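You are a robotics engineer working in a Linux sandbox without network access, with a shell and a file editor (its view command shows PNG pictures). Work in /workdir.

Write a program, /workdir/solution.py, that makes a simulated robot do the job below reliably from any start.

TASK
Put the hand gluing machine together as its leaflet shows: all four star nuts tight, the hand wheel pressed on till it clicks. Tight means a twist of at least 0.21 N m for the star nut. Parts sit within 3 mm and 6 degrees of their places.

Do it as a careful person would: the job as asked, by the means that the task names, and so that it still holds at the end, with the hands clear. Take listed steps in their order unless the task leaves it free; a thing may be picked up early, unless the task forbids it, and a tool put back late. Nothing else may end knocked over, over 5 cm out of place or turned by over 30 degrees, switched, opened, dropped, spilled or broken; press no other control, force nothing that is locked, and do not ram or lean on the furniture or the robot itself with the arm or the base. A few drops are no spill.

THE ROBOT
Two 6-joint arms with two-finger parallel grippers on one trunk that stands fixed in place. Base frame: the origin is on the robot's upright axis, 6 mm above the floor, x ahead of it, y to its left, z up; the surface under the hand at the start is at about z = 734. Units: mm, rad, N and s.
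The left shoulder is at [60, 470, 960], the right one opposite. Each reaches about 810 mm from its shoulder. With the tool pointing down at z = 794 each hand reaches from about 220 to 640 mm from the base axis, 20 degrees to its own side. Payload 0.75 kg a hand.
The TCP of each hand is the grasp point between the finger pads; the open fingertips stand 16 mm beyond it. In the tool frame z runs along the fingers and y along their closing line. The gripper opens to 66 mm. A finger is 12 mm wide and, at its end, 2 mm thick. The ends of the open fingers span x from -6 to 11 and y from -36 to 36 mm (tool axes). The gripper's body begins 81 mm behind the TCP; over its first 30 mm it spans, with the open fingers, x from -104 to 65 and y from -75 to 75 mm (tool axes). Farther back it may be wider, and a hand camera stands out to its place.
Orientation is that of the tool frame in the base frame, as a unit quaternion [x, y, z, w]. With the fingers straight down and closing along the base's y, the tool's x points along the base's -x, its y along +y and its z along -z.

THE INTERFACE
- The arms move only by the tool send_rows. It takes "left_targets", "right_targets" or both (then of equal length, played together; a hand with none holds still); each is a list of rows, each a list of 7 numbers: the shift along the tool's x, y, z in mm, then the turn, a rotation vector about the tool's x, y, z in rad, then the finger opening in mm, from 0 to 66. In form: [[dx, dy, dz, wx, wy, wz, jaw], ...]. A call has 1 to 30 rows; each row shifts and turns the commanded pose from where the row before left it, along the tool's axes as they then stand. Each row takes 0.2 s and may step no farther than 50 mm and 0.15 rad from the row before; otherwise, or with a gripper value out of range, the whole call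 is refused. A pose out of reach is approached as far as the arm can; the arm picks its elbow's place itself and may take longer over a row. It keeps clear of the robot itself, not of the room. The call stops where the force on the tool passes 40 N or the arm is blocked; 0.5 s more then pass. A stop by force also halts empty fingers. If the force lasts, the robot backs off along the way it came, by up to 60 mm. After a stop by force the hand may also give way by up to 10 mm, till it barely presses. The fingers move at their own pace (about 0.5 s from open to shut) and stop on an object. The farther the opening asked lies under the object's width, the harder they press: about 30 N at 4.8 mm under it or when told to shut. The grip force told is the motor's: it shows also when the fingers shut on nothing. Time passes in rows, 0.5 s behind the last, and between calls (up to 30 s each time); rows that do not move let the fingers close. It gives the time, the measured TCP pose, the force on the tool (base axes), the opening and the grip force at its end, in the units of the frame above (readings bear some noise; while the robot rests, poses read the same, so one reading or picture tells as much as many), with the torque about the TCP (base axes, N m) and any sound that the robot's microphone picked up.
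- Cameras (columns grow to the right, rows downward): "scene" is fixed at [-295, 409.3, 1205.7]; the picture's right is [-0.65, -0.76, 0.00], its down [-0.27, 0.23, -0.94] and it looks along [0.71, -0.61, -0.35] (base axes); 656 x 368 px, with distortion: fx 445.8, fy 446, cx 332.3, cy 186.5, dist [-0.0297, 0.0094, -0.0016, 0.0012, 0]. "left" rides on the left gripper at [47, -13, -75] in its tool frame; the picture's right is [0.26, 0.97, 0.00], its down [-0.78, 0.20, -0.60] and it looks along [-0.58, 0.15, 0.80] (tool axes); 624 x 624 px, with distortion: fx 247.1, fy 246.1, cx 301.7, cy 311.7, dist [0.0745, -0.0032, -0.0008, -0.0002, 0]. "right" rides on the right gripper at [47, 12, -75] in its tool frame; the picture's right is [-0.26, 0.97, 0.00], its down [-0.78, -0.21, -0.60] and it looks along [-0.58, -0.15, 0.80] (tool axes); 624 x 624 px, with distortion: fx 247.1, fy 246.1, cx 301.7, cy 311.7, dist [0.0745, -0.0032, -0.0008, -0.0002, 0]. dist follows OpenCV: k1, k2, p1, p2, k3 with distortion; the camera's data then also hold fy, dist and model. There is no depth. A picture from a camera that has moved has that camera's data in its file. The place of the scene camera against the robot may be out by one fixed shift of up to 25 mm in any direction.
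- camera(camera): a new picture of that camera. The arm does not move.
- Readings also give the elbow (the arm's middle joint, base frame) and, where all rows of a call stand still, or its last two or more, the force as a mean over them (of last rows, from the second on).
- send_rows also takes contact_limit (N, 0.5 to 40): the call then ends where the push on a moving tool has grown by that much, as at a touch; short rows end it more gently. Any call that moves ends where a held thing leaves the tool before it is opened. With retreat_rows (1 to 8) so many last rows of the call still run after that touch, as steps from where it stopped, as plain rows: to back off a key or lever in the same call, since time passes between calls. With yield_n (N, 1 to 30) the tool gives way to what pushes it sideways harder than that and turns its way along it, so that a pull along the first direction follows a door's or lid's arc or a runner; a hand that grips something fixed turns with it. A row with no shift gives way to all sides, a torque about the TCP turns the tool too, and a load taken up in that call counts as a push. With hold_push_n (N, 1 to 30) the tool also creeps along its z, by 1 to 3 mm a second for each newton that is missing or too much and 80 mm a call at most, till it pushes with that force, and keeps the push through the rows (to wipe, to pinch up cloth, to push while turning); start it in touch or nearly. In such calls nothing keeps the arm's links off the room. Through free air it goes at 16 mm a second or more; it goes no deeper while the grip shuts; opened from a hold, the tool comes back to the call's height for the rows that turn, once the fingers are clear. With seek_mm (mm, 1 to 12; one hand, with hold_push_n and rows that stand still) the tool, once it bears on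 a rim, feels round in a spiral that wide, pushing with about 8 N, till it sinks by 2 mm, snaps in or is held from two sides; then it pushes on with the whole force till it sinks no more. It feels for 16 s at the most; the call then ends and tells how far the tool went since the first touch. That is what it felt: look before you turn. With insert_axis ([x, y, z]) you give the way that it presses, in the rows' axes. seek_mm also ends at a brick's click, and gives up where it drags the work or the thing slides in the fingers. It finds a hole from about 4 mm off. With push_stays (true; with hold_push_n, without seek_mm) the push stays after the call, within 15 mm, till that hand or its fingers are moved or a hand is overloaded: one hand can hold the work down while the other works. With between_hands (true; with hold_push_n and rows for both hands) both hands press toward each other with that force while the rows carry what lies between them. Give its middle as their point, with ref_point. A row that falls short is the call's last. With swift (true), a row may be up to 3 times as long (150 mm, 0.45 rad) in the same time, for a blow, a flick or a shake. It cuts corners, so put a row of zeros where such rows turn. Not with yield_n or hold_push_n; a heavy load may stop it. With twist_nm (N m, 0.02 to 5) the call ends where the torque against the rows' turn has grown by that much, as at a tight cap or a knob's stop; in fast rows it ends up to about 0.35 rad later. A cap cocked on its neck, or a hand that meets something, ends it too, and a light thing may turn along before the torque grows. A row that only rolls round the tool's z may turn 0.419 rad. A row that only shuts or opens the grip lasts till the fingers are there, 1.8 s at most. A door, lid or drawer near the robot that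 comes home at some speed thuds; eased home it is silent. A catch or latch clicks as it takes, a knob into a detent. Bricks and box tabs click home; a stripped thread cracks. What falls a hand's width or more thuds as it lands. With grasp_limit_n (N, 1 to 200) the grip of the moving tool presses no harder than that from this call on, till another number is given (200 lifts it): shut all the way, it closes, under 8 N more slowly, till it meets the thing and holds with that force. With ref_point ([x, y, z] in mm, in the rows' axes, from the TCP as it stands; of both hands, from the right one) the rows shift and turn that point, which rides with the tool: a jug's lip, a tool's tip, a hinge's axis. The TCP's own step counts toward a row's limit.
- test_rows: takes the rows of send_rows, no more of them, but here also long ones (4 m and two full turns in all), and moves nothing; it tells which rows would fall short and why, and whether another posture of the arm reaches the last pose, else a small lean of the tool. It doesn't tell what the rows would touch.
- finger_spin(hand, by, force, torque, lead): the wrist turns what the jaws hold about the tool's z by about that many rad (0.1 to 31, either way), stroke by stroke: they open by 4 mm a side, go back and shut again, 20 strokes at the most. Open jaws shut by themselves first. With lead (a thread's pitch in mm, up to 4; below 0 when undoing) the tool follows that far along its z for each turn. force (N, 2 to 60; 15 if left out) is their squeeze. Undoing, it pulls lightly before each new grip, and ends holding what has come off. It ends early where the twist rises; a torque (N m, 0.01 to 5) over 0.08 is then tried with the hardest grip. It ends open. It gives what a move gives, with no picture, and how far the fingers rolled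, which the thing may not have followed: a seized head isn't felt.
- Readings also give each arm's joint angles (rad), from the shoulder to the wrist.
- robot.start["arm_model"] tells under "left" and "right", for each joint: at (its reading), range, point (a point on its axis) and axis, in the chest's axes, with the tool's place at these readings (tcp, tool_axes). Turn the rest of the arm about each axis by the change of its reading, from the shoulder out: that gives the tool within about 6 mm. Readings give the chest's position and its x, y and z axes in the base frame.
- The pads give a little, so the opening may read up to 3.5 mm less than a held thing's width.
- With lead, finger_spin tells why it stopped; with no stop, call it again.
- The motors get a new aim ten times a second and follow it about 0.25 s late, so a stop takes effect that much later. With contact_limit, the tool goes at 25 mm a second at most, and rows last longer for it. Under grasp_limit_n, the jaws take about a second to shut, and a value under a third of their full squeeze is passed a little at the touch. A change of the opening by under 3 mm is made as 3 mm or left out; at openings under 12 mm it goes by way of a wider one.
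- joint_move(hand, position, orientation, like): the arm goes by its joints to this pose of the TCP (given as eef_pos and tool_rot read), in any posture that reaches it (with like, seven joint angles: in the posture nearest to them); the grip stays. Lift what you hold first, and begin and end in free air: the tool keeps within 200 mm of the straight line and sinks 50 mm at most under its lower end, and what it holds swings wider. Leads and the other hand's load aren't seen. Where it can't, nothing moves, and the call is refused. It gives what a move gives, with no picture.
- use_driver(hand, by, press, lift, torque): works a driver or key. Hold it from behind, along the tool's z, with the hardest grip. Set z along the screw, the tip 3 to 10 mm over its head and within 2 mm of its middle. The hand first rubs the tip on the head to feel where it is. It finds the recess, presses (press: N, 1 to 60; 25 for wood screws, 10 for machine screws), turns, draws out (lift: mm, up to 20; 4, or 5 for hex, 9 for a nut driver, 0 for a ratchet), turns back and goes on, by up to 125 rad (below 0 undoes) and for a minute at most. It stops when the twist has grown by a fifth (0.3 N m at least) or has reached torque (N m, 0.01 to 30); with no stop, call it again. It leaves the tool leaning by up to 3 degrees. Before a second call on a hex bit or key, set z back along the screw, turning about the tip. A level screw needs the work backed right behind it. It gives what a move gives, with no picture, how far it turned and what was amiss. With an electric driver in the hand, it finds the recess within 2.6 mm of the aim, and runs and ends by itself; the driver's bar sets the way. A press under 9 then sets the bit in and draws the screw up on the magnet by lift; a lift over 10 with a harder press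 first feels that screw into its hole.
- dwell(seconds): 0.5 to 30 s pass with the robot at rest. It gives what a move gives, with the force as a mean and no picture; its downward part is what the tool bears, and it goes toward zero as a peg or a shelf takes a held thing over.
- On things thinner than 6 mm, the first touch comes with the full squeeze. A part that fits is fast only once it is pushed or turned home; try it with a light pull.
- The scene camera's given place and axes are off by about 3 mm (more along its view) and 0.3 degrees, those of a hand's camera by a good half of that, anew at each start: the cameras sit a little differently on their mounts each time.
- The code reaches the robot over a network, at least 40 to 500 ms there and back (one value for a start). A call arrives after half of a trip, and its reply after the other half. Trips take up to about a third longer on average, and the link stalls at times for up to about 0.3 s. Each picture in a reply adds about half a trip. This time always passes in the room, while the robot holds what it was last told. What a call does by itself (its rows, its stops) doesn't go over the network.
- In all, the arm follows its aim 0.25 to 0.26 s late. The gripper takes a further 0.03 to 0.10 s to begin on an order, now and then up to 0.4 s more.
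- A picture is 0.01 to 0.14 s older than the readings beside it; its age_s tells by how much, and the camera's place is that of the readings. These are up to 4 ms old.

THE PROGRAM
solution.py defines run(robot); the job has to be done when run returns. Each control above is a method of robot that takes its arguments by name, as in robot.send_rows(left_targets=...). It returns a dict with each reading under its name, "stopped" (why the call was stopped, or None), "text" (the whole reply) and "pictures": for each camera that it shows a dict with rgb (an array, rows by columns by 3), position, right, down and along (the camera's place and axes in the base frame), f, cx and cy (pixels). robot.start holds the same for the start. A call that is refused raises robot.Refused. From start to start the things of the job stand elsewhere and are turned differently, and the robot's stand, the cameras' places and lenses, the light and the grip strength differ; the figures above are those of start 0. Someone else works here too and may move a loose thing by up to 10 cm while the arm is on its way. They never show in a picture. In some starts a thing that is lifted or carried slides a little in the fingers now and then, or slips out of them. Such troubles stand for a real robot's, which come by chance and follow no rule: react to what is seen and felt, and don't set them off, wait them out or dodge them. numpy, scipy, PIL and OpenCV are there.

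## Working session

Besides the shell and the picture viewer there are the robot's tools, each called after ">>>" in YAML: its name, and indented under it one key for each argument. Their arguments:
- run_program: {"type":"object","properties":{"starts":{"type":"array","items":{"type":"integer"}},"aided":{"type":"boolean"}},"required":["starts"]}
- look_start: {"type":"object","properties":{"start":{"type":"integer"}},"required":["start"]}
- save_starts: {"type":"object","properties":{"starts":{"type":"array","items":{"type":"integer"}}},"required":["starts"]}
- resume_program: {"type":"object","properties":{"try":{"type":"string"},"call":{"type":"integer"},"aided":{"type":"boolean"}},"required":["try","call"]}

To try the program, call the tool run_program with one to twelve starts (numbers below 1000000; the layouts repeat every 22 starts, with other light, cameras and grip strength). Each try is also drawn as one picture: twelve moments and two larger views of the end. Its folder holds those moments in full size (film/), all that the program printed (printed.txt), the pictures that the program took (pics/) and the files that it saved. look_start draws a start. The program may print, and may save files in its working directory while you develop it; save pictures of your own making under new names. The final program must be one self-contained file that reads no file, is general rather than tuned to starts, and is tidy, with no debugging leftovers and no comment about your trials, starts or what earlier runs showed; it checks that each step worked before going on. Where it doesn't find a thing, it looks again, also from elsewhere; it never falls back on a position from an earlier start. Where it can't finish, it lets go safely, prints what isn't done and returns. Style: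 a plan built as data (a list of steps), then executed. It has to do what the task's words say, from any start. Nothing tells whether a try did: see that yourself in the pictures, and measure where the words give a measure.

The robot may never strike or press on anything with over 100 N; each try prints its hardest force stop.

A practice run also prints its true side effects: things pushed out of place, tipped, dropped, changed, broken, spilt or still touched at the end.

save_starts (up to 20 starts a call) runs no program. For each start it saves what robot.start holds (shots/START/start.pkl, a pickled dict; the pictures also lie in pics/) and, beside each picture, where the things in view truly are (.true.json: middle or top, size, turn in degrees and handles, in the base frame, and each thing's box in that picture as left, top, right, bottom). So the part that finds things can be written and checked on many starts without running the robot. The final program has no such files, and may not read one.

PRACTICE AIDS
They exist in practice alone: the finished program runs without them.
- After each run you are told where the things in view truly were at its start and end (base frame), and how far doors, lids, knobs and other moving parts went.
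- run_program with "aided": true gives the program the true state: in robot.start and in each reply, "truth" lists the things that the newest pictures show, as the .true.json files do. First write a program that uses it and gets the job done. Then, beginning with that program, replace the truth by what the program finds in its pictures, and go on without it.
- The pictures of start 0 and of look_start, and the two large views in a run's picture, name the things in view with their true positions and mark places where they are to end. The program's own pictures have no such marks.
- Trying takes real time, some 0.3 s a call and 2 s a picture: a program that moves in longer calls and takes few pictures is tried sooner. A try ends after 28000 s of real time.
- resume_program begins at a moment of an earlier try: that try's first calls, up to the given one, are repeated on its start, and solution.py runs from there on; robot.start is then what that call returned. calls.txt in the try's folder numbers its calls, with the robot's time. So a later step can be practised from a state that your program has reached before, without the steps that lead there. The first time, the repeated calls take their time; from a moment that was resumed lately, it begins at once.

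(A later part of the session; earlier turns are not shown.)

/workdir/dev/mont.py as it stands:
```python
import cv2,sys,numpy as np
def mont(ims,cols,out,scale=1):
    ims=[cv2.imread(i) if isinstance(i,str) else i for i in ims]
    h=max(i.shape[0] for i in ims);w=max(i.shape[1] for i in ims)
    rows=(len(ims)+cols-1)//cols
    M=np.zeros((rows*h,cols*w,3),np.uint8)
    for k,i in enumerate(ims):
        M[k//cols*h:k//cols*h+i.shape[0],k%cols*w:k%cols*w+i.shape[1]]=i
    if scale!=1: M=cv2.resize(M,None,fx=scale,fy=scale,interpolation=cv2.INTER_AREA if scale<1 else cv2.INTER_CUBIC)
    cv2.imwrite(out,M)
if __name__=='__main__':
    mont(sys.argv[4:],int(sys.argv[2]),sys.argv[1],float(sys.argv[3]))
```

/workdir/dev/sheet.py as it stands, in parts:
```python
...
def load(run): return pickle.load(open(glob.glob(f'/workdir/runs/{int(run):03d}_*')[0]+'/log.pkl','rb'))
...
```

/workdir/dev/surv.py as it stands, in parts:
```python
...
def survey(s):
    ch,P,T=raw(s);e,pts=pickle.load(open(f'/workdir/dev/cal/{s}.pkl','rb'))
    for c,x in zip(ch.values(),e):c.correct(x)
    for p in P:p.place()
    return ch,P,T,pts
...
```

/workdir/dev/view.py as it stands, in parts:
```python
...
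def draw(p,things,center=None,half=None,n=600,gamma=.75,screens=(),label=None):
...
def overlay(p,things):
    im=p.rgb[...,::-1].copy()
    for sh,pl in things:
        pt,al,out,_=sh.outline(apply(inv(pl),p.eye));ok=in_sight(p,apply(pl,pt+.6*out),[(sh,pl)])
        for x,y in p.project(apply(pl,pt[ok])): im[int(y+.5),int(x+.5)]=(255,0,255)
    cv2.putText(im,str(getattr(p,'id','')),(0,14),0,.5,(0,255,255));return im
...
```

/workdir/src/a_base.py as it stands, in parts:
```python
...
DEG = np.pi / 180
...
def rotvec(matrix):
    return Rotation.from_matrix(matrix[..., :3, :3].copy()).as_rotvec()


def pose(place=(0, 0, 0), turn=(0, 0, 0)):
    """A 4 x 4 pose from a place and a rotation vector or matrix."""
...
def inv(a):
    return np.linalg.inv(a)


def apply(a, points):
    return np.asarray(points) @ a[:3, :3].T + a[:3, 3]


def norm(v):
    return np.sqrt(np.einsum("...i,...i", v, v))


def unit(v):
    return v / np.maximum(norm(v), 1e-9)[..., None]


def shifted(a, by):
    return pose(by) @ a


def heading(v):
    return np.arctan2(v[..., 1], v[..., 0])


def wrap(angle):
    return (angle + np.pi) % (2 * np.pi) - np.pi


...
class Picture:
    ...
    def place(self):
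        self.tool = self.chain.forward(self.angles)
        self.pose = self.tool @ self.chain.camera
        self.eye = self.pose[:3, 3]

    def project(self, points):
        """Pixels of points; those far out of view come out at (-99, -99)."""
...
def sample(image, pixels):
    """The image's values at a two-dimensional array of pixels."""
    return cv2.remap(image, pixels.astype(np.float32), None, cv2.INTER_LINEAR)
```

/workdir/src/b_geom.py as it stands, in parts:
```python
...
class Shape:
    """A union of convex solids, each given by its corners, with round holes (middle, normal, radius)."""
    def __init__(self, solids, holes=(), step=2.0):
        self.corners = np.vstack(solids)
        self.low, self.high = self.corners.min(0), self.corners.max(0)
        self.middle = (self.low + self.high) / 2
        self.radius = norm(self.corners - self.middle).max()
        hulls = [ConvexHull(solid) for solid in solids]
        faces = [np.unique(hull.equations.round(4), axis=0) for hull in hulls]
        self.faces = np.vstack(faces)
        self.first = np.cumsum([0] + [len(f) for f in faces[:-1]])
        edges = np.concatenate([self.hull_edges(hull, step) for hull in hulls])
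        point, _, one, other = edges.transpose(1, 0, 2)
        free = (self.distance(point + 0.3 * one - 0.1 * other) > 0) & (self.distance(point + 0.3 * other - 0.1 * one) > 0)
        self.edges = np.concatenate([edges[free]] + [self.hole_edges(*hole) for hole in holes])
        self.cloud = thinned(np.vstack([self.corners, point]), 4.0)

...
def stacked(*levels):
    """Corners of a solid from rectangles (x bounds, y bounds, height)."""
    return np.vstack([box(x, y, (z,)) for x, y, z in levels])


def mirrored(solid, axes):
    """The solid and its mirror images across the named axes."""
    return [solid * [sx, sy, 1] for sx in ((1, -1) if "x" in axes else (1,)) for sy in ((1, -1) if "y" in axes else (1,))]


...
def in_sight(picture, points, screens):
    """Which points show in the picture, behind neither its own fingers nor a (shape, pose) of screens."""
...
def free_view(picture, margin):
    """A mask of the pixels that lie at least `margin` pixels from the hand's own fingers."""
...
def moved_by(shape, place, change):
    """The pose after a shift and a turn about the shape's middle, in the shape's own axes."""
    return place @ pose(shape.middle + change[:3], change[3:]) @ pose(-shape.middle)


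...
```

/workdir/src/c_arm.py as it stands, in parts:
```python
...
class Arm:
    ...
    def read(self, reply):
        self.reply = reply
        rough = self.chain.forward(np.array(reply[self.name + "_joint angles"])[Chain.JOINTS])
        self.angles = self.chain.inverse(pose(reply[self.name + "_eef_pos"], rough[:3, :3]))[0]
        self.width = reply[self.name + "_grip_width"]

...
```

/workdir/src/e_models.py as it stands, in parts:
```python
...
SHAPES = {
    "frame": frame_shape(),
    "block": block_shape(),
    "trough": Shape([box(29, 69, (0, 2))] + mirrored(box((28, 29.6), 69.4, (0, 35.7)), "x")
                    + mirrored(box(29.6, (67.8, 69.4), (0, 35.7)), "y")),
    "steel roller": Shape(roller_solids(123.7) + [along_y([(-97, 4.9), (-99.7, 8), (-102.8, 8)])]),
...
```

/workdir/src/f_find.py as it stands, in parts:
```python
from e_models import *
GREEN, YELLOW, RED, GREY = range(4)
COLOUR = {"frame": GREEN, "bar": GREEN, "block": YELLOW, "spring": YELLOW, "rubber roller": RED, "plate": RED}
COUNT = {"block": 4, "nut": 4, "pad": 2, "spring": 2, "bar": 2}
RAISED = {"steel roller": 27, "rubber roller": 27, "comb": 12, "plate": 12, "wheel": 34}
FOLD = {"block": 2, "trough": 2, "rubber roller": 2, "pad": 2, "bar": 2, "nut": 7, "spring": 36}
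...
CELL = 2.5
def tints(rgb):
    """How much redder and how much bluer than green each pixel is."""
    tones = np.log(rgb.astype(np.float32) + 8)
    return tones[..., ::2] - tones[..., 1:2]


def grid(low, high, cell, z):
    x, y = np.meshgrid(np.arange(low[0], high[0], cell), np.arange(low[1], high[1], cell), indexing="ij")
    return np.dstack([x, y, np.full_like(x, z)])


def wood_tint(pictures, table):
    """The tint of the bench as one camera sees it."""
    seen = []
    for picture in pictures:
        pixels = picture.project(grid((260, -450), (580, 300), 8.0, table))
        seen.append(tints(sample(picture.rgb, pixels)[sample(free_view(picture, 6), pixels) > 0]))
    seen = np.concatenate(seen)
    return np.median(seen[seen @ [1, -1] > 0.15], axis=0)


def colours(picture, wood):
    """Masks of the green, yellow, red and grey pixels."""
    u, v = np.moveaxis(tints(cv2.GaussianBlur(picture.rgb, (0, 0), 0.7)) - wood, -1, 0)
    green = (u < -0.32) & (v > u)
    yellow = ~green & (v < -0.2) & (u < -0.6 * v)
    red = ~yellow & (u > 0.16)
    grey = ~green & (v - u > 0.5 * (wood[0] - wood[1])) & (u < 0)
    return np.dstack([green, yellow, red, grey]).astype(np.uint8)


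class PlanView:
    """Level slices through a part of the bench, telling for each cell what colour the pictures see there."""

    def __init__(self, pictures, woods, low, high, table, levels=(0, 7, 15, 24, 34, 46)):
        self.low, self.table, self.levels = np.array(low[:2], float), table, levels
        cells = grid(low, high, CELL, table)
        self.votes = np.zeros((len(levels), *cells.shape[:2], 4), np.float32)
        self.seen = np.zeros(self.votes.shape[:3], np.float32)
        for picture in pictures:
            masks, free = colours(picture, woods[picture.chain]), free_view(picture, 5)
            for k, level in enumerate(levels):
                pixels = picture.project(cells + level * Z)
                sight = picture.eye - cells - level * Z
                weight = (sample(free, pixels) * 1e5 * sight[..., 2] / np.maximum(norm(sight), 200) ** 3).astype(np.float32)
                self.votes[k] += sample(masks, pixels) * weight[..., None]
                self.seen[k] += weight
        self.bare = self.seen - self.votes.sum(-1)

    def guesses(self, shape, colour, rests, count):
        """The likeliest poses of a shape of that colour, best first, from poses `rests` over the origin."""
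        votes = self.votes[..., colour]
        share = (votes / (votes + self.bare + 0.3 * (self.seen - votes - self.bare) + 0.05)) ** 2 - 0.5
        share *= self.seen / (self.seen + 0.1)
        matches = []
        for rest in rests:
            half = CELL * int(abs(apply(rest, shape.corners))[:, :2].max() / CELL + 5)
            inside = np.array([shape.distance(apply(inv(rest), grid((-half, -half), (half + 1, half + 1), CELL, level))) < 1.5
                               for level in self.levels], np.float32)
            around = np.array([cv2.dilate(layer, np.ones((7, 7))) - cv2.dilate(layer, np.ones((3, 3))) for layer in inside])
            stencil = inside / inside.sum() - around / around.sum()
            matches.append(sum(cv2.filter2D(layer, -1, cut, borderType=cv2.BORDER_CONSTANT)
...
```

View /tmp/a.png

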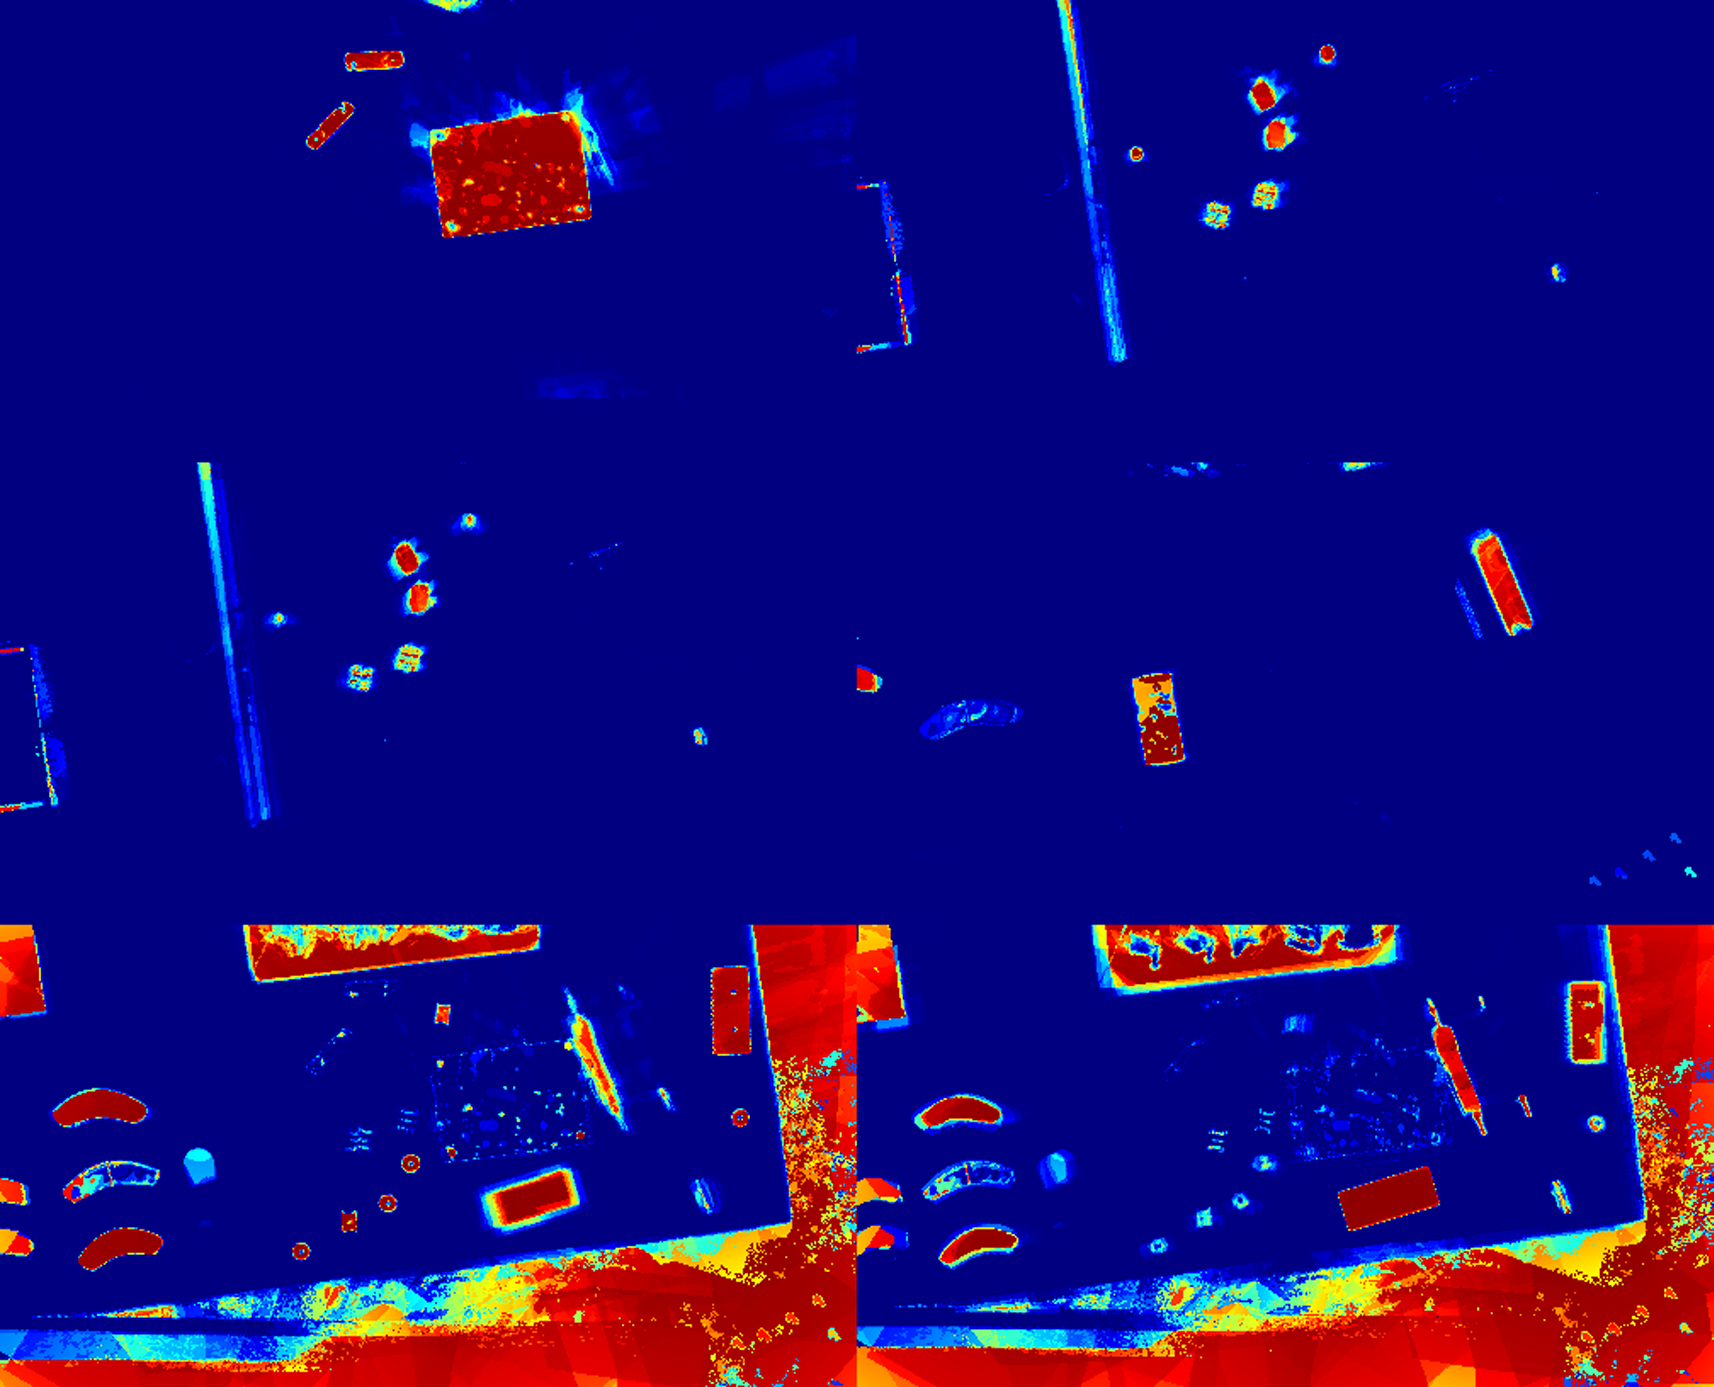

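```bash
cd /workdir && python - <<'EOF'
a=open('src/f_find.py').read()
a=a[:a.index("def colours(")]+'''def colours(picture, wood):
    """Masks of the green, yellow, red and grey pixels."""
    rgb = cv2.GaussianBlur(picture.rgb, (0, 0), 0.7)
    u, v = np.moveaxis(tints(rgb) - wood, -1, 0)
    green = (u < -0.32) & (v > u)
    yellow = ~green & (v < -0.2) & (u < -0.6 * v)
    red = ~yellow & (u > 0.14)
    grey = ~(green | yellow | red) & ((v - u > 0.5 * (wood[0] - wood[1])) | (rgb[..., 0] < 65))
    return np.dstack([green, yellow, red, grey]).astype(np.uint8)


class PlanView:
    """Level slices through a part of the bench, telling for each cell what colour the pictures see there."""

    LEVELS = np.array([0, 8, 15, 25, 35, 46])

    def __init__(self, pictures, woods, low, high, table):
        self.cells = grid(low, high, CELL, table)
        votes = np.zeros((len(self.LEVELS), *self.cells.shape[:2], 4), np.float32)
        seen = np.zeros((*votes.shape[:3], 1), np.float32)
        for picture in pictures:
            masks, free = colours(picture, woods[picture.chain]), free_view(picture, 5)
            for k, level in enumerate(self.LEVELS):
                pixels = picture.project(self.cells + level * Z)
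                sight = picture.eye - self.cells - level * Z
                weight = (sample(free, pixels) * 1e5 * sight[..., 2] / np.maximum(norm(sight), 200) ** 3)[..., None]
                votes[k] += sample(masks, pixels) * weight
                seen[k] += weight
        bare = seen - votes.sum(-1, keepdims=True)
        self.bare = (bare / (seen + 0.3))[0, ..., 0] > 0.6
        self.shares = votes / (0.7 * (votes + bare) + 0.3 * seen + 0.05)

    def match(self, solids, colour, rest):
        """For each cell, how well the solids' footprint there is filled with the colour, and nothing around it."""
        solids = [apply(rest, solid) for solid in solids]
        corners = np.vstack(solids)
        half = int(abs(corners[:, :2]).max() / CELL) + 5
        inside = np.zeros((2 * half + 1, 2 * half + 1), np.float32)
        for solid in solids:
            cv2.fillConvexPoly(inside, cv2.convexHull((16 * (solid[:, 1::-1] / CELL + half)).astype(np.int32)), 1, shift=4)
        around = cv2.dilate(inside, np.ones((7, 7))) - cv2.dilate(inside, np.ones((3, 3)))
        level = abs(self.LEVELS - np.percentile(corners[:, 2], 70) + 1).argmin()
        share = np.minimum(self.shares[level][..., colour].sum(-1), 1) ** 2
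        return cv2.filter2D(share, -1, inside / inside.sum() - 1.6 * around / around.sum())

    def guesses(self, solids, colour, rests, apart):
        """Yields the likely places of a thing, best first, each as the poses `rests` there, best first."""
        matches = np.array([self.match(solids, colour, rest) for rest in rests], np.float16)
        best = matches.max(0).astype(np.float32)
        while best.max() > 0.1:
            i, j = np.unravel_index(best.argmax(), best.shape)
            self.last = best[i, j]  #DEV
            yield [shifted(rests[k], self.cells[i, j]) for k in np.argsort(-matches[:, i, j])]
            cv2.circle(best, (int(j), int(i)), int(apart / CELL), 0, -1)
'''
a=a.replace('''GREEN, YELLOW, RED, GREY = range(4)''','GREEN, YELLOW, RED, GREY = [0], [1], [2], [3]').replace('"plate": RED}','"plate": RED,"wheel":GREY+YELLOW}')
open('src/f_find.py','w').write(a)
b=open('src/b_geom.py').read()
b=b.replace("        self.corners = np.vstack(solids)\n","        self.solids, self.corners = solids, np.vstack(solids)\n")
open('src/b_geom.py','w').write(b)
EOF
cd dev; cat > t7.py <<'EOF'
from surv import *
from view import *
from f_find import *
import pickle
for s in eval(sys.argv[1]):
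    ch,P,T,pts=survey(s);g=pickle.load(open(f'cal/gt{s}.pkl','rb'));zt=np.median([o[1][2,3] for o in g if o[0] in('block','pad','bar','spring')])
    t=time.time();woods={c:wood_tint([p for p in P if p.chain is c],zt) for c in ch.values()}
    V=PlanView(P,woods,(80,-830),(760,430),zt);print(s,'view',time.time()-t)
    for k,sh in SHAPES.items():
        t=time.time();rests=[pose(RAISED.get(k,0)*Z,a*DEG*Z)@pose(-sh.middle*[1,1,0]) for a in np.arange(0,360/FOLD.get(k,1),10 if sh.radius>45 else 20)]
        o=[]
        for ps in itertools.islice(V.guesses(sh.solids[:1] if k=='frame' else sh.solids,COLOUR.get(k,GREY),rests,min(sh.radius,35)),COUNT.get(k,1)+5):
            d=[(norm((apply(x[1],sh.middle)-apply(ps[0],sh.middle))[:2]),x) for x in g];dd,x=min(d,key=lambda v:v[0])
            o.append('%.2f'%V.last+('' if dd>15 else '(%s)'%x[0] if x[0]!=k else '*%d/%d'%(dd,abs(wrap(2*rotvec(inv(x[1])@ps[0])[2]))/2/DEG)))
        print('  %-14s %.1fs n=%d'%(k,time.time()-t,sum(x[0]==k for x in g)),*o)
EOF
OMP_NUM_THREADS=1 python t7.py '[0,21]'
```

```text
0 view 1.5449738502502441
  frame          0.3s n=0 0.69 0.39 0.38 0.30 0.29 0.25
  block          0.1s n=4 0.65*0/6 0.60*1/0 0.35*2/2 0.31*0/3 0.21 0.16 0.16 0.13 0.12
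  trough         0.1s n=1 0.89*1/1 0.63(comb) 0.47 0.41 0.39 0.38
  steel roller   0.2s n=1 0.50 0.46 0.46 0.45*7/0 0.43 0.40
  rubber roller  0.2s n=1 0.73*2/0 0.44(plate) 0.39 0.32 0.29 0.25
  pad            0.1s n=2 0.54*2/8 0.51*1/16 0.51(nut) 0.47 0.45 0.45 0.43
  spring         0.0s n=2 0.91*0/65 0.60*1/38 0.34 0.29 0.25 0.24 0.24
  bar            0.1s n=2 0.83*0/2 0.70*2/3 0.34 0.34 0.33 0.26 0.24
  nut            0.0s n=1 0.82*1/32 0.79 0.79 0.77 0.77(pad) 0.65(pad) 0.47 0.45 0.35
  comb           0.2s n=1 0.93*1/0 0.56(trough) 0.51 0.49 0.47 0.42
  plate          0.4s n=1 0.69*2/4 0.60(rubber roller) 0.39 0.38 0.33 0.32
  wheel          0.1s n=0 0.66 0.56(block) 0.48(block) 0.44 0.41 0.40
21 view 1.5363869667053223
  frame          0.3s n=0 0.71 0.41 0.40 0.29 0.29 0.26
  block          0.1s n=4 0.57*1/6 0.52*0/1 0.38*0/6 0.27*1/9 0.21 0.19 0.18 0.16 0.15
  trough         0.1s n=1 0.90*1/3 0.54 0.48 0.46 0.42 0.40
  steel roller   0.2s n=1 0.57 0.53 0.53 0.51 0.41(comb) 0.40
  rubber roller  0.2s n=1 0.67*4/2 0.45(plate) 0.40 0.35 0.31 0.23
  pad            0.1s n=2 0.50 0.48 0.47 0.47 0.45 0.44 0.42
  spring         0.0s n=2 0.79*1/87 0.76*1/72 0.33 0.32 0.29 0.27 0.25
  bar            0.1s n=2 0.78*1/3 0.72*1/7 0.36 0.34 0.34 0.31 0.30
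  nut            0.0s n=1 0.76 0.75 0.72(pad) 0.69*2/89 0.65 0.62(pad) 0.49 0.49 0.45
  comb           0.2s n=1 0.84*1/1 0.64 0.58 0.56(trough) 0.43 0.43
  plate          0.4s n=1 0.67*3/0 0.51(rubber roller) 0.37 0.37 0.36 0.28
  wheel          0.1s n=0 0.73 0.47 0.44(block) 0.44 0.43 0.43
```

```bash
cd /workdir && python - <<'EOF'
a=open('src/f_find.py').read()
a=a.replace("np.percentile(corners[:, 2], 70) + 1)","0.8 * solids[0][:, 2].max() - 0.2 * solids[0][:, 2].min())")
a=a.replace('''        self.shares = votes / (0.7 * (votes + bare) + 0.3 * seen + 0.05)
''','''        self.shares = votes / (0.7 * (votes + bare) + 0.3 * seen + 0.05)

    def strike_out(self, corners):
        """Forgets the colours where a known thing stands."""
        mask = np.zeros(self.bare.shape, np.uint8)
        fill(mask, (corners - self.cells[0, 0])[:, :2] / CELL, 1)
        self.shares[:, mask > 0] = 0
''')
a=a.replace("cv2.fillConvexPoly(inside, cv2.convexHull((16 * (solid[:, 1::-1] / CELL + half)).astype(np.int32)), 1, shift=4)","fill(inside, solid[:, :2] / CELL + half, 1)")
a=a.replace('''def wood_tint(''','''def fill(image, cells, value):
    """Fills the convex hull of the cells (row, column)."""
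    cv2.fillConvexPoly(image, cv2.convexHull((16 * cells[:, ::-1]).astype(np.int32)), value, shift=4)


def wood_tint(''')
a+='''

def best_views(pictures, point, screens, count=6):
    """The nearest pictures that show the point."""
    pictures = sorted(pictures, key=lambda picture: norm(picture.eye - point))
    return list(itertools.islice((p for p in pictures if in_sight(p, point[None], screens)[0]), count))


def leaflet_solid(points, frame):
    """The tent that the leaflet forms, from the spots on its sloping face behind the machine."""
    local = apply(inv(frame), points)
    local = local[(local[:, 0] > 80) & (norm(local[:, :2]) < 620) & (abs(local[:, 2] - 160) < 140)]
    face = local[:0]
    for a, b, c in np.random.default_rng(0).choice(local, (300, 3)):
        normal = unit(np.cross(b - a, c - a))
        near = abs((local - a) @ normal) < 2
        if 0.3 < abs(normal[2]) < 0.7 and near.sum() > len(face):
            face = local[near]
    normal = np.linalg.svd(face - face.mean(0), full_matrices=False)[2][2]
    axes = pose(face.mean(0) * [1, 1, 0], heading(-normal * normal[2]) * Z)
    face, slope = apply(inv(axes), face), abs(normal[2]) / norm(normal[:2])
    sides = np.sort(face[:, 1])
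    first = (np.searchsorted(sides, sides + LEAFLET[0]) - np.arange(len(sides))).argmax()
    last = sides[sides < sides[first] + LEAFLET[0]][-1]
    span, foot, depth = (last - LEAFLET[0] - 8, sides[first] + LEAFLET[0] + 8), -slope * face[:, 2].mean(), slope * LEAFLET[1]
    return apply(frame @ axes, stacked(((foot, foot + 2 * depth), span, 0), ((foot + depth,), span, LEAFLET[1])))
LEAFLET=420,275
'''
open('src/f_find.py','w').write(a)
b=open('src/e_models.py').read()
b=b.replace('''Shape([box(29, 69, (0, 2))] + mirrored(box((28, 29.6), 69.4, (0, 35.7)), "x")
                    + mirrored(box(29.6, (67.8, 69.4), (0, 35.7)), "y")),''','''Shape(mirrored(box((28, 29.6), 69.4, (0, 35.7)), "x") + mirrored(box(29.6, (67.8, 69.4), (0, 35.7)), "y")
                    + [box(29, 69, (0, 2))]),''')
open('src/e_models.py','w').write(b)
EOF
cd dev; cat > t8.py <<'EOF'
from surv import *
from view import *
from f_find import *
import pickle
cv2.setNumThreads(1)
for s in eval(sys.argv[1]):
    ch,P,T,pts=survey(s);g=pickle.load(open(f'cal/gt{s}.pkl','rb'));zt=738
    t0=time.time();woods={c:wood_tint([p for p in P if p.chain is c],zt) for c in ch.values()}
    V=PlanView(P,woods,(150,-600),(700,200),zt);sh=SHAPES['frame']
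    G=next(V.guesses(sh.solids[:1],GREEN,[pose(turn=a*DEG*Z) for a in range(-90,90,4)],50))[0]
    Q=best_views(P,G[:3,3]+50*Z,[],10);res=[]
    for f in(0,np.pi):
        res.append(fit(sh,G@pose(turn=f*Z),Q[:5],np.array([10,10,10,.01,.01,.1]),reach=12))
    F=max(res,key=lambda r:r[1])[0];F,sc=fit(sh,F,Q,np.array([10,10,10,.01,.01,.1]),reach=3)
    print(s,'frame',[round(float(r[1]),2) for r in res],'%.2f'%sc,F[:3,3],rotvec(F)*1e3,'%.1fs'%(time.time()-t0))
    L=pose(F[:3,3],heading(F[:3,0])*Z);fix=L@inv(F);F=L;pts=apply(fix,pts);zt=F[2,3]
    for c in ch.values():c.foot=fix@c.foot
    for p in P:p.place()
    leaf=leaflet_solid(pts,F)
    V=PlanView(P,woods,(80,-830),(760,430),zt);V.strike_out(leaf);V.strike_out(apply(F,sh.corners));things=[('frame',F,sc)];scr=[(sh,F)]
    for k in('trough','comb','rubber roller','plate','steel roller','bar','spring','block','wheel','nut','pad'):
        sh=SHAPES[k];t=time.time();rests=[pose(RAISED.get(k,0)*Z,a*DEG*Z)@pose(-sh.middle*[1,1,0]) for a in np.arange(0,360/FOLD.get(k,1),10 if sh.radius>45 else 20)]
        o=[];found=[];sl=np.array([10,10,1.5,.003,.003,.3])
        for ps in itertools.islice(V.guesses(sh.solids,COLOUR.get(k,GREY),rests,min(sh.radius,35)),COUNT.get(k,1)+4):
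            Q=best_views(P,apply(ps[0],sh.middle),scr);G=ps[0];opts=[G]
            if k in('block','pad','nut'):opts+=ps[1:3]
            if k in('comb','plate','wheel'):opts+=[moved_by(sh,G,np.r_[0,0,0,0,0,np.pi])]
            if k=='steel roller':opts+=[G@pose(turn=np.pi*Z)]
            res=[fit(sh,G,Q,sl,screens=scr,reach=6) for G in opts];G,sc=max(res,key=lambda r:r[1]);G,sc=fit(sh,G,Q,sl,screens=scr,reach=2)
            d=[(norm((apply(x[1],sh.middle)-apply(G,sh.middle))[:2]),x) for x in g];dd,x=min(d,key=lambda v:v[0]);found.append((k,G,sc))
            o.append('%.2f:'%V.last+'/'.join('%d'%(100*r[1]) for r in res)+'>%d'%(100*sc)+('' if dd>15 else '(%s)'%x[0] if x[0]!=k else '*'))
        for f in sorted(found,key=lambda f:-f[2])[:COUNT.get(k,1)]:things.append(f);V.strike_out(apply(f[1],sh.corners))
        if len(sys.argv)>2:print('  %-14s %.1fs'%(k,time.time()-t),*o)
        else:
            v=sorted([f[2] for f in found])[::-1]+[0]*4;print(k[:5],'%d|%d'%(100*v[COUNT.get(k,1)-1],100*v[COUNT.get(k,1)]),end='  ')
    print('%.0fs'%(time.time()-t0));pickle.dump((things,fix,leaf),open(f'cal/det{s}.pkl','wb'))
EOF
OMP_NUM_THREADS=1 python t8.py '[0,21]' 1
```

```text
0 frame [0.7, 0.54] 0.69 [ 426.4 -211.3  735.2] [  1.6  -1.5 -74.5] 1.5s
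  trough         0.5s 0.79:67>67* 0.75:20>21(comb) 0.45:45>45 0.44:14>15 0.41:16>16
  comb           0.9s 0.93:68/22>68* 0.51:9/11>11 0.49:13/14>15 0.46:38/13>38 0.42:14/38>38
  rubber roller  0.5s 0.72:67>67* 0.41:21>21(plate) 0.37:34>34 0.31:18>18 0.26:19>20
  plate          0.9s 0.80:59/79>79* 0.41:36/36>36 0.41:37/37>37 0.28:17/16>17 0.24:22/24>25
  steel roller   0.8s 0.53:61/54>61* 0.48:54/61>61* 0.47:14/16>16 0.43:18/20>21 0.39:19/20>20
  bar            0.4s 0.83:88>88* 0.69:85>85* 0.34:30>30 0.33:36>36 0.33:35>35 0.26:36>36
  spring         0.2s 0.92:89>89* 0.59:85>85* 0.34:21>22 0.28:22>22 0.24:25>26 0.23:20>20
  block          1.0s 0.59:70/70/71>71* 0.57:63/62/63>63* 0.38:65/66/66>65* 0.34:70/71/25>71* 0.24:9/11/13>13 0.18:15/8/11>16 0.13:13/13/18>19(spring) 0.13:12/17/15>17
  wheel          0.5s 0.66:56/23>56 0.44:17/18>18 0.42:14/14>14 0.42:15/13>14 0.41:17/15>17
  nut            0.6s 0.84:77/77/77>77* 0.80:75/76/52>75 0.79:83/83/80>84 0.77:76/76/75>76 0.77:39/40/39>39(pad) 0.66:44/44/45>44(pad) 0.47:22/23/25>27 0.45:23/25/23>26
  pad            0.6s 0.79:71/71/35>71* 0.71:69/69/38>69* 0.48:21/21/18>21 0.46:22/20/25>25 0.32:14/13/15>15 0.29:17/16/16>16
10s
21 frame [0.71, 0.55] 0.69 [ 501.6 -321.9  749.6] [ -1.9  -6.  135.4] 1.4s
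  trough         0.5s 0.81:65>65* 0.63:26>31(comb) 0.52:12>12 0.47:12>13 0.42:42>42
  comb           0.9s 0.84:67/21>67* 0.64:8/9>9 0.58:11/8>12 0.43:15/36>36 0.42:15/29>29
  rubber roller  0.6s 0.69:66>66* 0.41:25>25(plate) 0.40:36>36 0.37:38>38 0.35:13>13
  plate          0.9s 0.82:54/71>71* 0.48:32/31>33 0.39:32/31>31 0.21:17/17>18 0.21:19/19>19
  steel roller   0.8s 0.49:16/19>19 0.48:19/17>19 0.47:16/17>18 0.45:16/16>17 0.44:60/53>60*
  bar            0.4s 0.77:82>82* 0.71:85>86* 0.37:37>37 0.34:36>36 0.34:33>33 0.31:29>30
  spring         0.2s 0.79:79>80* 0.77:77>77* 0.33:21>21 0.31:28>27 0.28:26>26 0.26:19>22
  block          1.0s 0.52:63/63/63>63* 0.51:65/64/24>65* 0.42:67/67/67>67* 0.36:69/69/23>69* 0.24:17/16/13>15 0.24:18/25/18>25 0.22:21/25/30>30 0.17:11/11/10>11
  wheel          0.5s 0.73:58/31>58 0.49:16/14>16 0.48:15/15>15 0.47:13/11>13 0.46:15/15>15
  nut            0.6s 0.77:79/79/79>79 0.74:85/83/85>85 0.73:36/35/33>36(pad) 0.70:81/81/81>81* 0.67:77/74/77>77 0.61:24/24/25>23(pad) 0.49:16/17/18>18 0.47:20/15/19>19
  pad            0.6s 0.66:70/69/32>70* 0.65:63/63/17>63* 0.50:15/16/18>19 0.47:16/17/13>16 0.47:17/18/19>20 0.45:14/16/16>16
10s
```

```bash
cd /workdir && python - <<'EOF'
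a=open('src/f_find.py').read()
a=a.replace('''        self.shares = votes / (0.7 * (votes + bare) + 0.3 * seen + 0.05)
''','''        self.shares = votes / (0.7 * (votes + bare) + 0.3 * seen + 0.05)
        wood = cv2.morphologyEx(self.bare.astype(np.uint8), cv2.MORPH_OPEN, np.ones((5, 5)))
        self.bench = cv2.morphologyEx(wood, cv2.MORPH_CLOSE, np.ones((90, 90)))
''').replace("best = matches.max(0).astype(np.float32)","best = matches.max(0) * (0.5 + 0.5 * self.bench)")
open('src/f_find.py','w').write(a)
EOF
cd dev; export OMP_NUM_THREADS=1; python t8.py 'range(11)' > /tmp/1.txt & python t8.py 'range(11,22)' >/tmp/2.txt; wait; cat /tmp/1.txt /tmp/2.txt
```

```text
0 frame [0.7, 0.54] 0.69 [ 426.4 -211.3  735.2] [  1.6  -1.5 -74.5] 1.6s
troug 67|45  comb 68|38  rubbe 67|34  plate 79|37  steel 61|61  bar 85|36  sprin 85|26  block 63|19  wheel 56|18  nut 75|44  pad 69|25  10s
1 frame [0.71, 0.55] 0.73 [520.2 -54.3 741.4] [  1.6   4.5 171. ] 1.6s
troug 65|43  comb 72|40  rubbe 67|25  plate 77|36  steel 64|44  bar 81|38  sprin 82|20  block 60|24  wheel 57|22  nut 79|32  pad 72|18  10s
2 frame [0.75, 0.55] 0.73 [ 430.8 -251.3  738.6] [-0.2  0.8 14.9] 1.4s
troug 64|28  comb 76|42  rubbe 76|42  plate 74|34  steel 33|24  bar 87|39  sprin 85|24  block 69|28  wheel 60|21  nut 81|43  pad 76|26  10s
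3 frame [0.64, 0.45] 0.64 [ 444.  -153.5  745.7] [  -6.     2.8 -175.3] 1.3s
troug 64|43  comb 72|37  rubbe 69|40  plate 72|37  steel 27|23  bar 79|35  sprin 76|25  block 54|21  wheel 53|21  nut 72|38  pad 61|28  9s
4 frame [0.72, 0.54] 0.71 [ 468.7 -221.9  739.9] [   2.3   -4.6 -192.1] 1.3s
troug 63|32  comb 75|41  rubbe 67|43  plate 77|36  steel 61|27  bar 85|38  sprin 83|25  block 64|27  wheel 56|17  nut 79|42  pad 70|28  9s
5 frame [0.71, 0.54] 0.69 [ 431.9 -204.3  737.7] [0.8 4.  1.6] 1.3s
troug 63|38  comb 69|39  rubbe 65|35  plate 76|35  steel 56|56  bar 85|37  sprin 83|23  block 62|14  wheel 49|15  nut 74|43  pad 66|30  10s
6 frame [0.73, 0.53] 0.72 [ 470.1 -123.9  741.2] [ 0.3  2.1 30.9] 1.6s
troug 67|42  comb 73|39  rubbe 69|35  plate 77|35  steel 69|46  bar 85|42  sprin 89|29  block 62|18  wheel 57|19  nut 81|35  pad 71|31  10s
7 frame [0.69, 0.49] 0.66 [ 415.3 -149.5  735. ] [ -0.2  -0.8 115.1] 1.6s
troug 63|20  comb 76|43  rubbe 67|36  plate 69|33  steel 47|39  bar 77|46  sprin 79|29  block 58|22  wheel 59|29  nut 77|35  pad 63|28  10s
8 frame [0.69, 0.52] 0.67 [ 455.9 -239.6  732.7] [  0.1  -4.  -61. ] 1.5s
troug 57|29  comb 72|39  rubbe 61|23  plate 73|36  steel 56|56  bar 80|41  sprin 72|21  block 58|22  wheel 50|21  nut 71|36  pad 66|26  10s
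9 frame [0.71, 0.53] 0.69 [ 407.8 -194.   739.7] [  -0.9   -4.4 -115.1] 1.6s
troug 66|41  comb 75|39  rubbe 69|39  plate 76|38  steel 62|28  bar 86|38  sprin 78|24  block 66|25  wheel 55|18  nut 78|39  pad 72|26  11s
10 frame [0.73, 0.53] 0.71 [ 430.2 -369.7  741.3] [1.1 2.7 4.5] 1.6s
troug 69|30  comb 72|23  rubbe 70|38  plate 75|39  steel 67|19  bar 82|32  sprin 84|30  block 62|33  wheel 60|18  nut 81|37  pad 73|18  10s
11 frame [0.72, 0.53] 0.73 [ 398.9 -250.1  745. ] [  3.1   1.6 -42.6] 1.5s
troug 69|44  comb 76|45  rubbe 66|38  plate 77|37  steel 65|46  bar 86|36  sprin 82|24  block 67|20  wheel 59|23  nut 80|45  pad 71|27  10s
12 frame [0.73, 0.55] 0.69 [ 454.  -103.5  738.4] [  1.1   1.8 204.5] 1.5s
troug 61|40  comb 75|42  rubbe 67|36  plate 74|37  steel 73|72  bar 79|35  sprin 81|29  block 61|18  wheel 58|18  nut 74|38  pad 63|34  10s
13 frame [0.66, 0.49] 0.65 [501.3 -85.2 739.1] [  1.3   3.4 148. ] 1.5s
troug 61|33  comb 57|30  rubbe 60|33  plate 78|38  steel 58|38  bar 84|38  sprin 82|22  block 59|23  wheel 49|21  nut 74|36  pad 65|26  10s
14 frame [0.74, 0.56] 0.74 [ 444.9 -304.2  747.9] [   1.1   -7.5 -176.6] 1.3s
troug 73|24  comb 80|42  rubbe 74|26  plate 74|35  steel 70|19  bar 83|37  sprin 84|29  block 67|26  wheel 61|18  nut 80|41  pad 71|23  9s
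15 frame [0.72, 0.57] 0.70 [ 483.8 -246.3  738.8] [-2.6 -6.2 12.4] 1.3s
troug 61|28  comb 76|38  rubbe 71|47  plate 79|36  steel 66|34  bar 88|39  sprin 86|23  block 62|21  wheel 58|21  nut 82|32  pad 70|25  9s
16 frame [0.74, 0.58] 0.74 [ 479.  -231.4  740.4] [ -0.5   1.1 123.3] 1.3s
troug 68|44  comb 73|36  rubbe 68|37  plate 74|37  steel 62|62  bar 85|38  sprin 83|25  block 65|16  wheel 60|17  nut 81|39  pad 73|27  10s
17 frame [0.73, 0.55] 0.73 [ 408.9 -236.8  735.9] [   1.4   -3.4 -165.9] 1.5s
troug 65|42  comb 80|42  rubbe 70|37  plate 76|36  steel 39|28  bar 86|42  sprin 88|25  block 66|30  wheel 61|22  nut 77|38  pad 73|27  10s
18 frame [0.66, 0.5] 0.65 [ 335.3 -315.6  743. ] [   3.5   -0.8 -621.4] 1.5s
troug 57|35  comb 22|19  rubbe 58|35  plate 75|40  steel 39|25  bar 77|39  sprin 74|23  block 56|24  wheel 42|20  nut 34|25  pad 26|22  10s
19 frame [0.72, 0.54] 0.71 [ 409.8 -175.1  745.4] [0.2 4.7 4.1] 1.5s
troug 65|20  comb 72|41  rubbe 69|37  plate 78|36  steel 41|27  bar 88|38  sprin 83|25  block 63|29  wheel 55|18  nut 66|44  pad 70|25  11s
20 frame [0.72, 0.54] 0.73 [ 437.9 -246.7  748.5] [ 0.1 -2.1 56.8] 1.6s
troug 70|47  comb 76|41  rubbe 71|44  plate 77|37  steel 52|30  bar 87|36  sprin 88|87  block 66|27  wheel 60|18  nut 82|32  pad 76|26  11s
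21 frame [0.71, 0.55] 0.69 [ 501.6 -321.9  749.6] [ -1.9  -6.  135.4] 1.6s
troug 65|42  comb 67|36  rubbe 66|38  plate 71|33  steel 60|19  bar 82|37  sprin 77|27  block 63|30  wheel 58|16  nut 77|36  pad 63|20  10s
```

```bash
cd /workdir/dev && cat > det.py <<'EOF'
from surv import *
from view import *
import pickle
def det(s):
    ch,P,T,pts=survey(s);things,fix,leaf=pickle.load(open(f'/workdir/dev/cal/det{s}.pkl','rb'))
    for c in ch.values():c.foot=fix@c.foot
    for p in P:p.place()
    return ch,P,things,leaf
EOF
cat > t9.py <<'EOF'
from det import *
from f_find import *
ims=[]
for s in (0,10,14):
    ch,P,things,leaf=det(s);D={k:G for k,G,_ in things};W=D['wheel']
    Q=best_views(P,W[:3,3],[],8)
    for p in Q[:6]: ims.append(draw(p,[(SHAPES['wheel'],W)],half=50,n=320))
for k in('comb','plate','rubber roller'):
    Q=best_views(P,D[k][:3,3],[],12);Q=sorted(Q,key=lambda p:unit(p.eye-D[k][:3,3])[2]+norm(p.eye-D[k][:3,3])/1000)
    for p in Q[:6]: ims.append(draw(p,[(SHAPES[k],D[k])],n=320))
mont(ims,6,'/tmp/a.png')
ch,P,things,leaf=det(18)
mont([overlay(P[i],[(SHAPES[k],G) for k,G,sc in things if sc>.4]) for i in (9,10,12,14,15,17,21,22,23)],3,'/tmp/b.png')
EOF
python t9.py
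```

```text
(no output)
```

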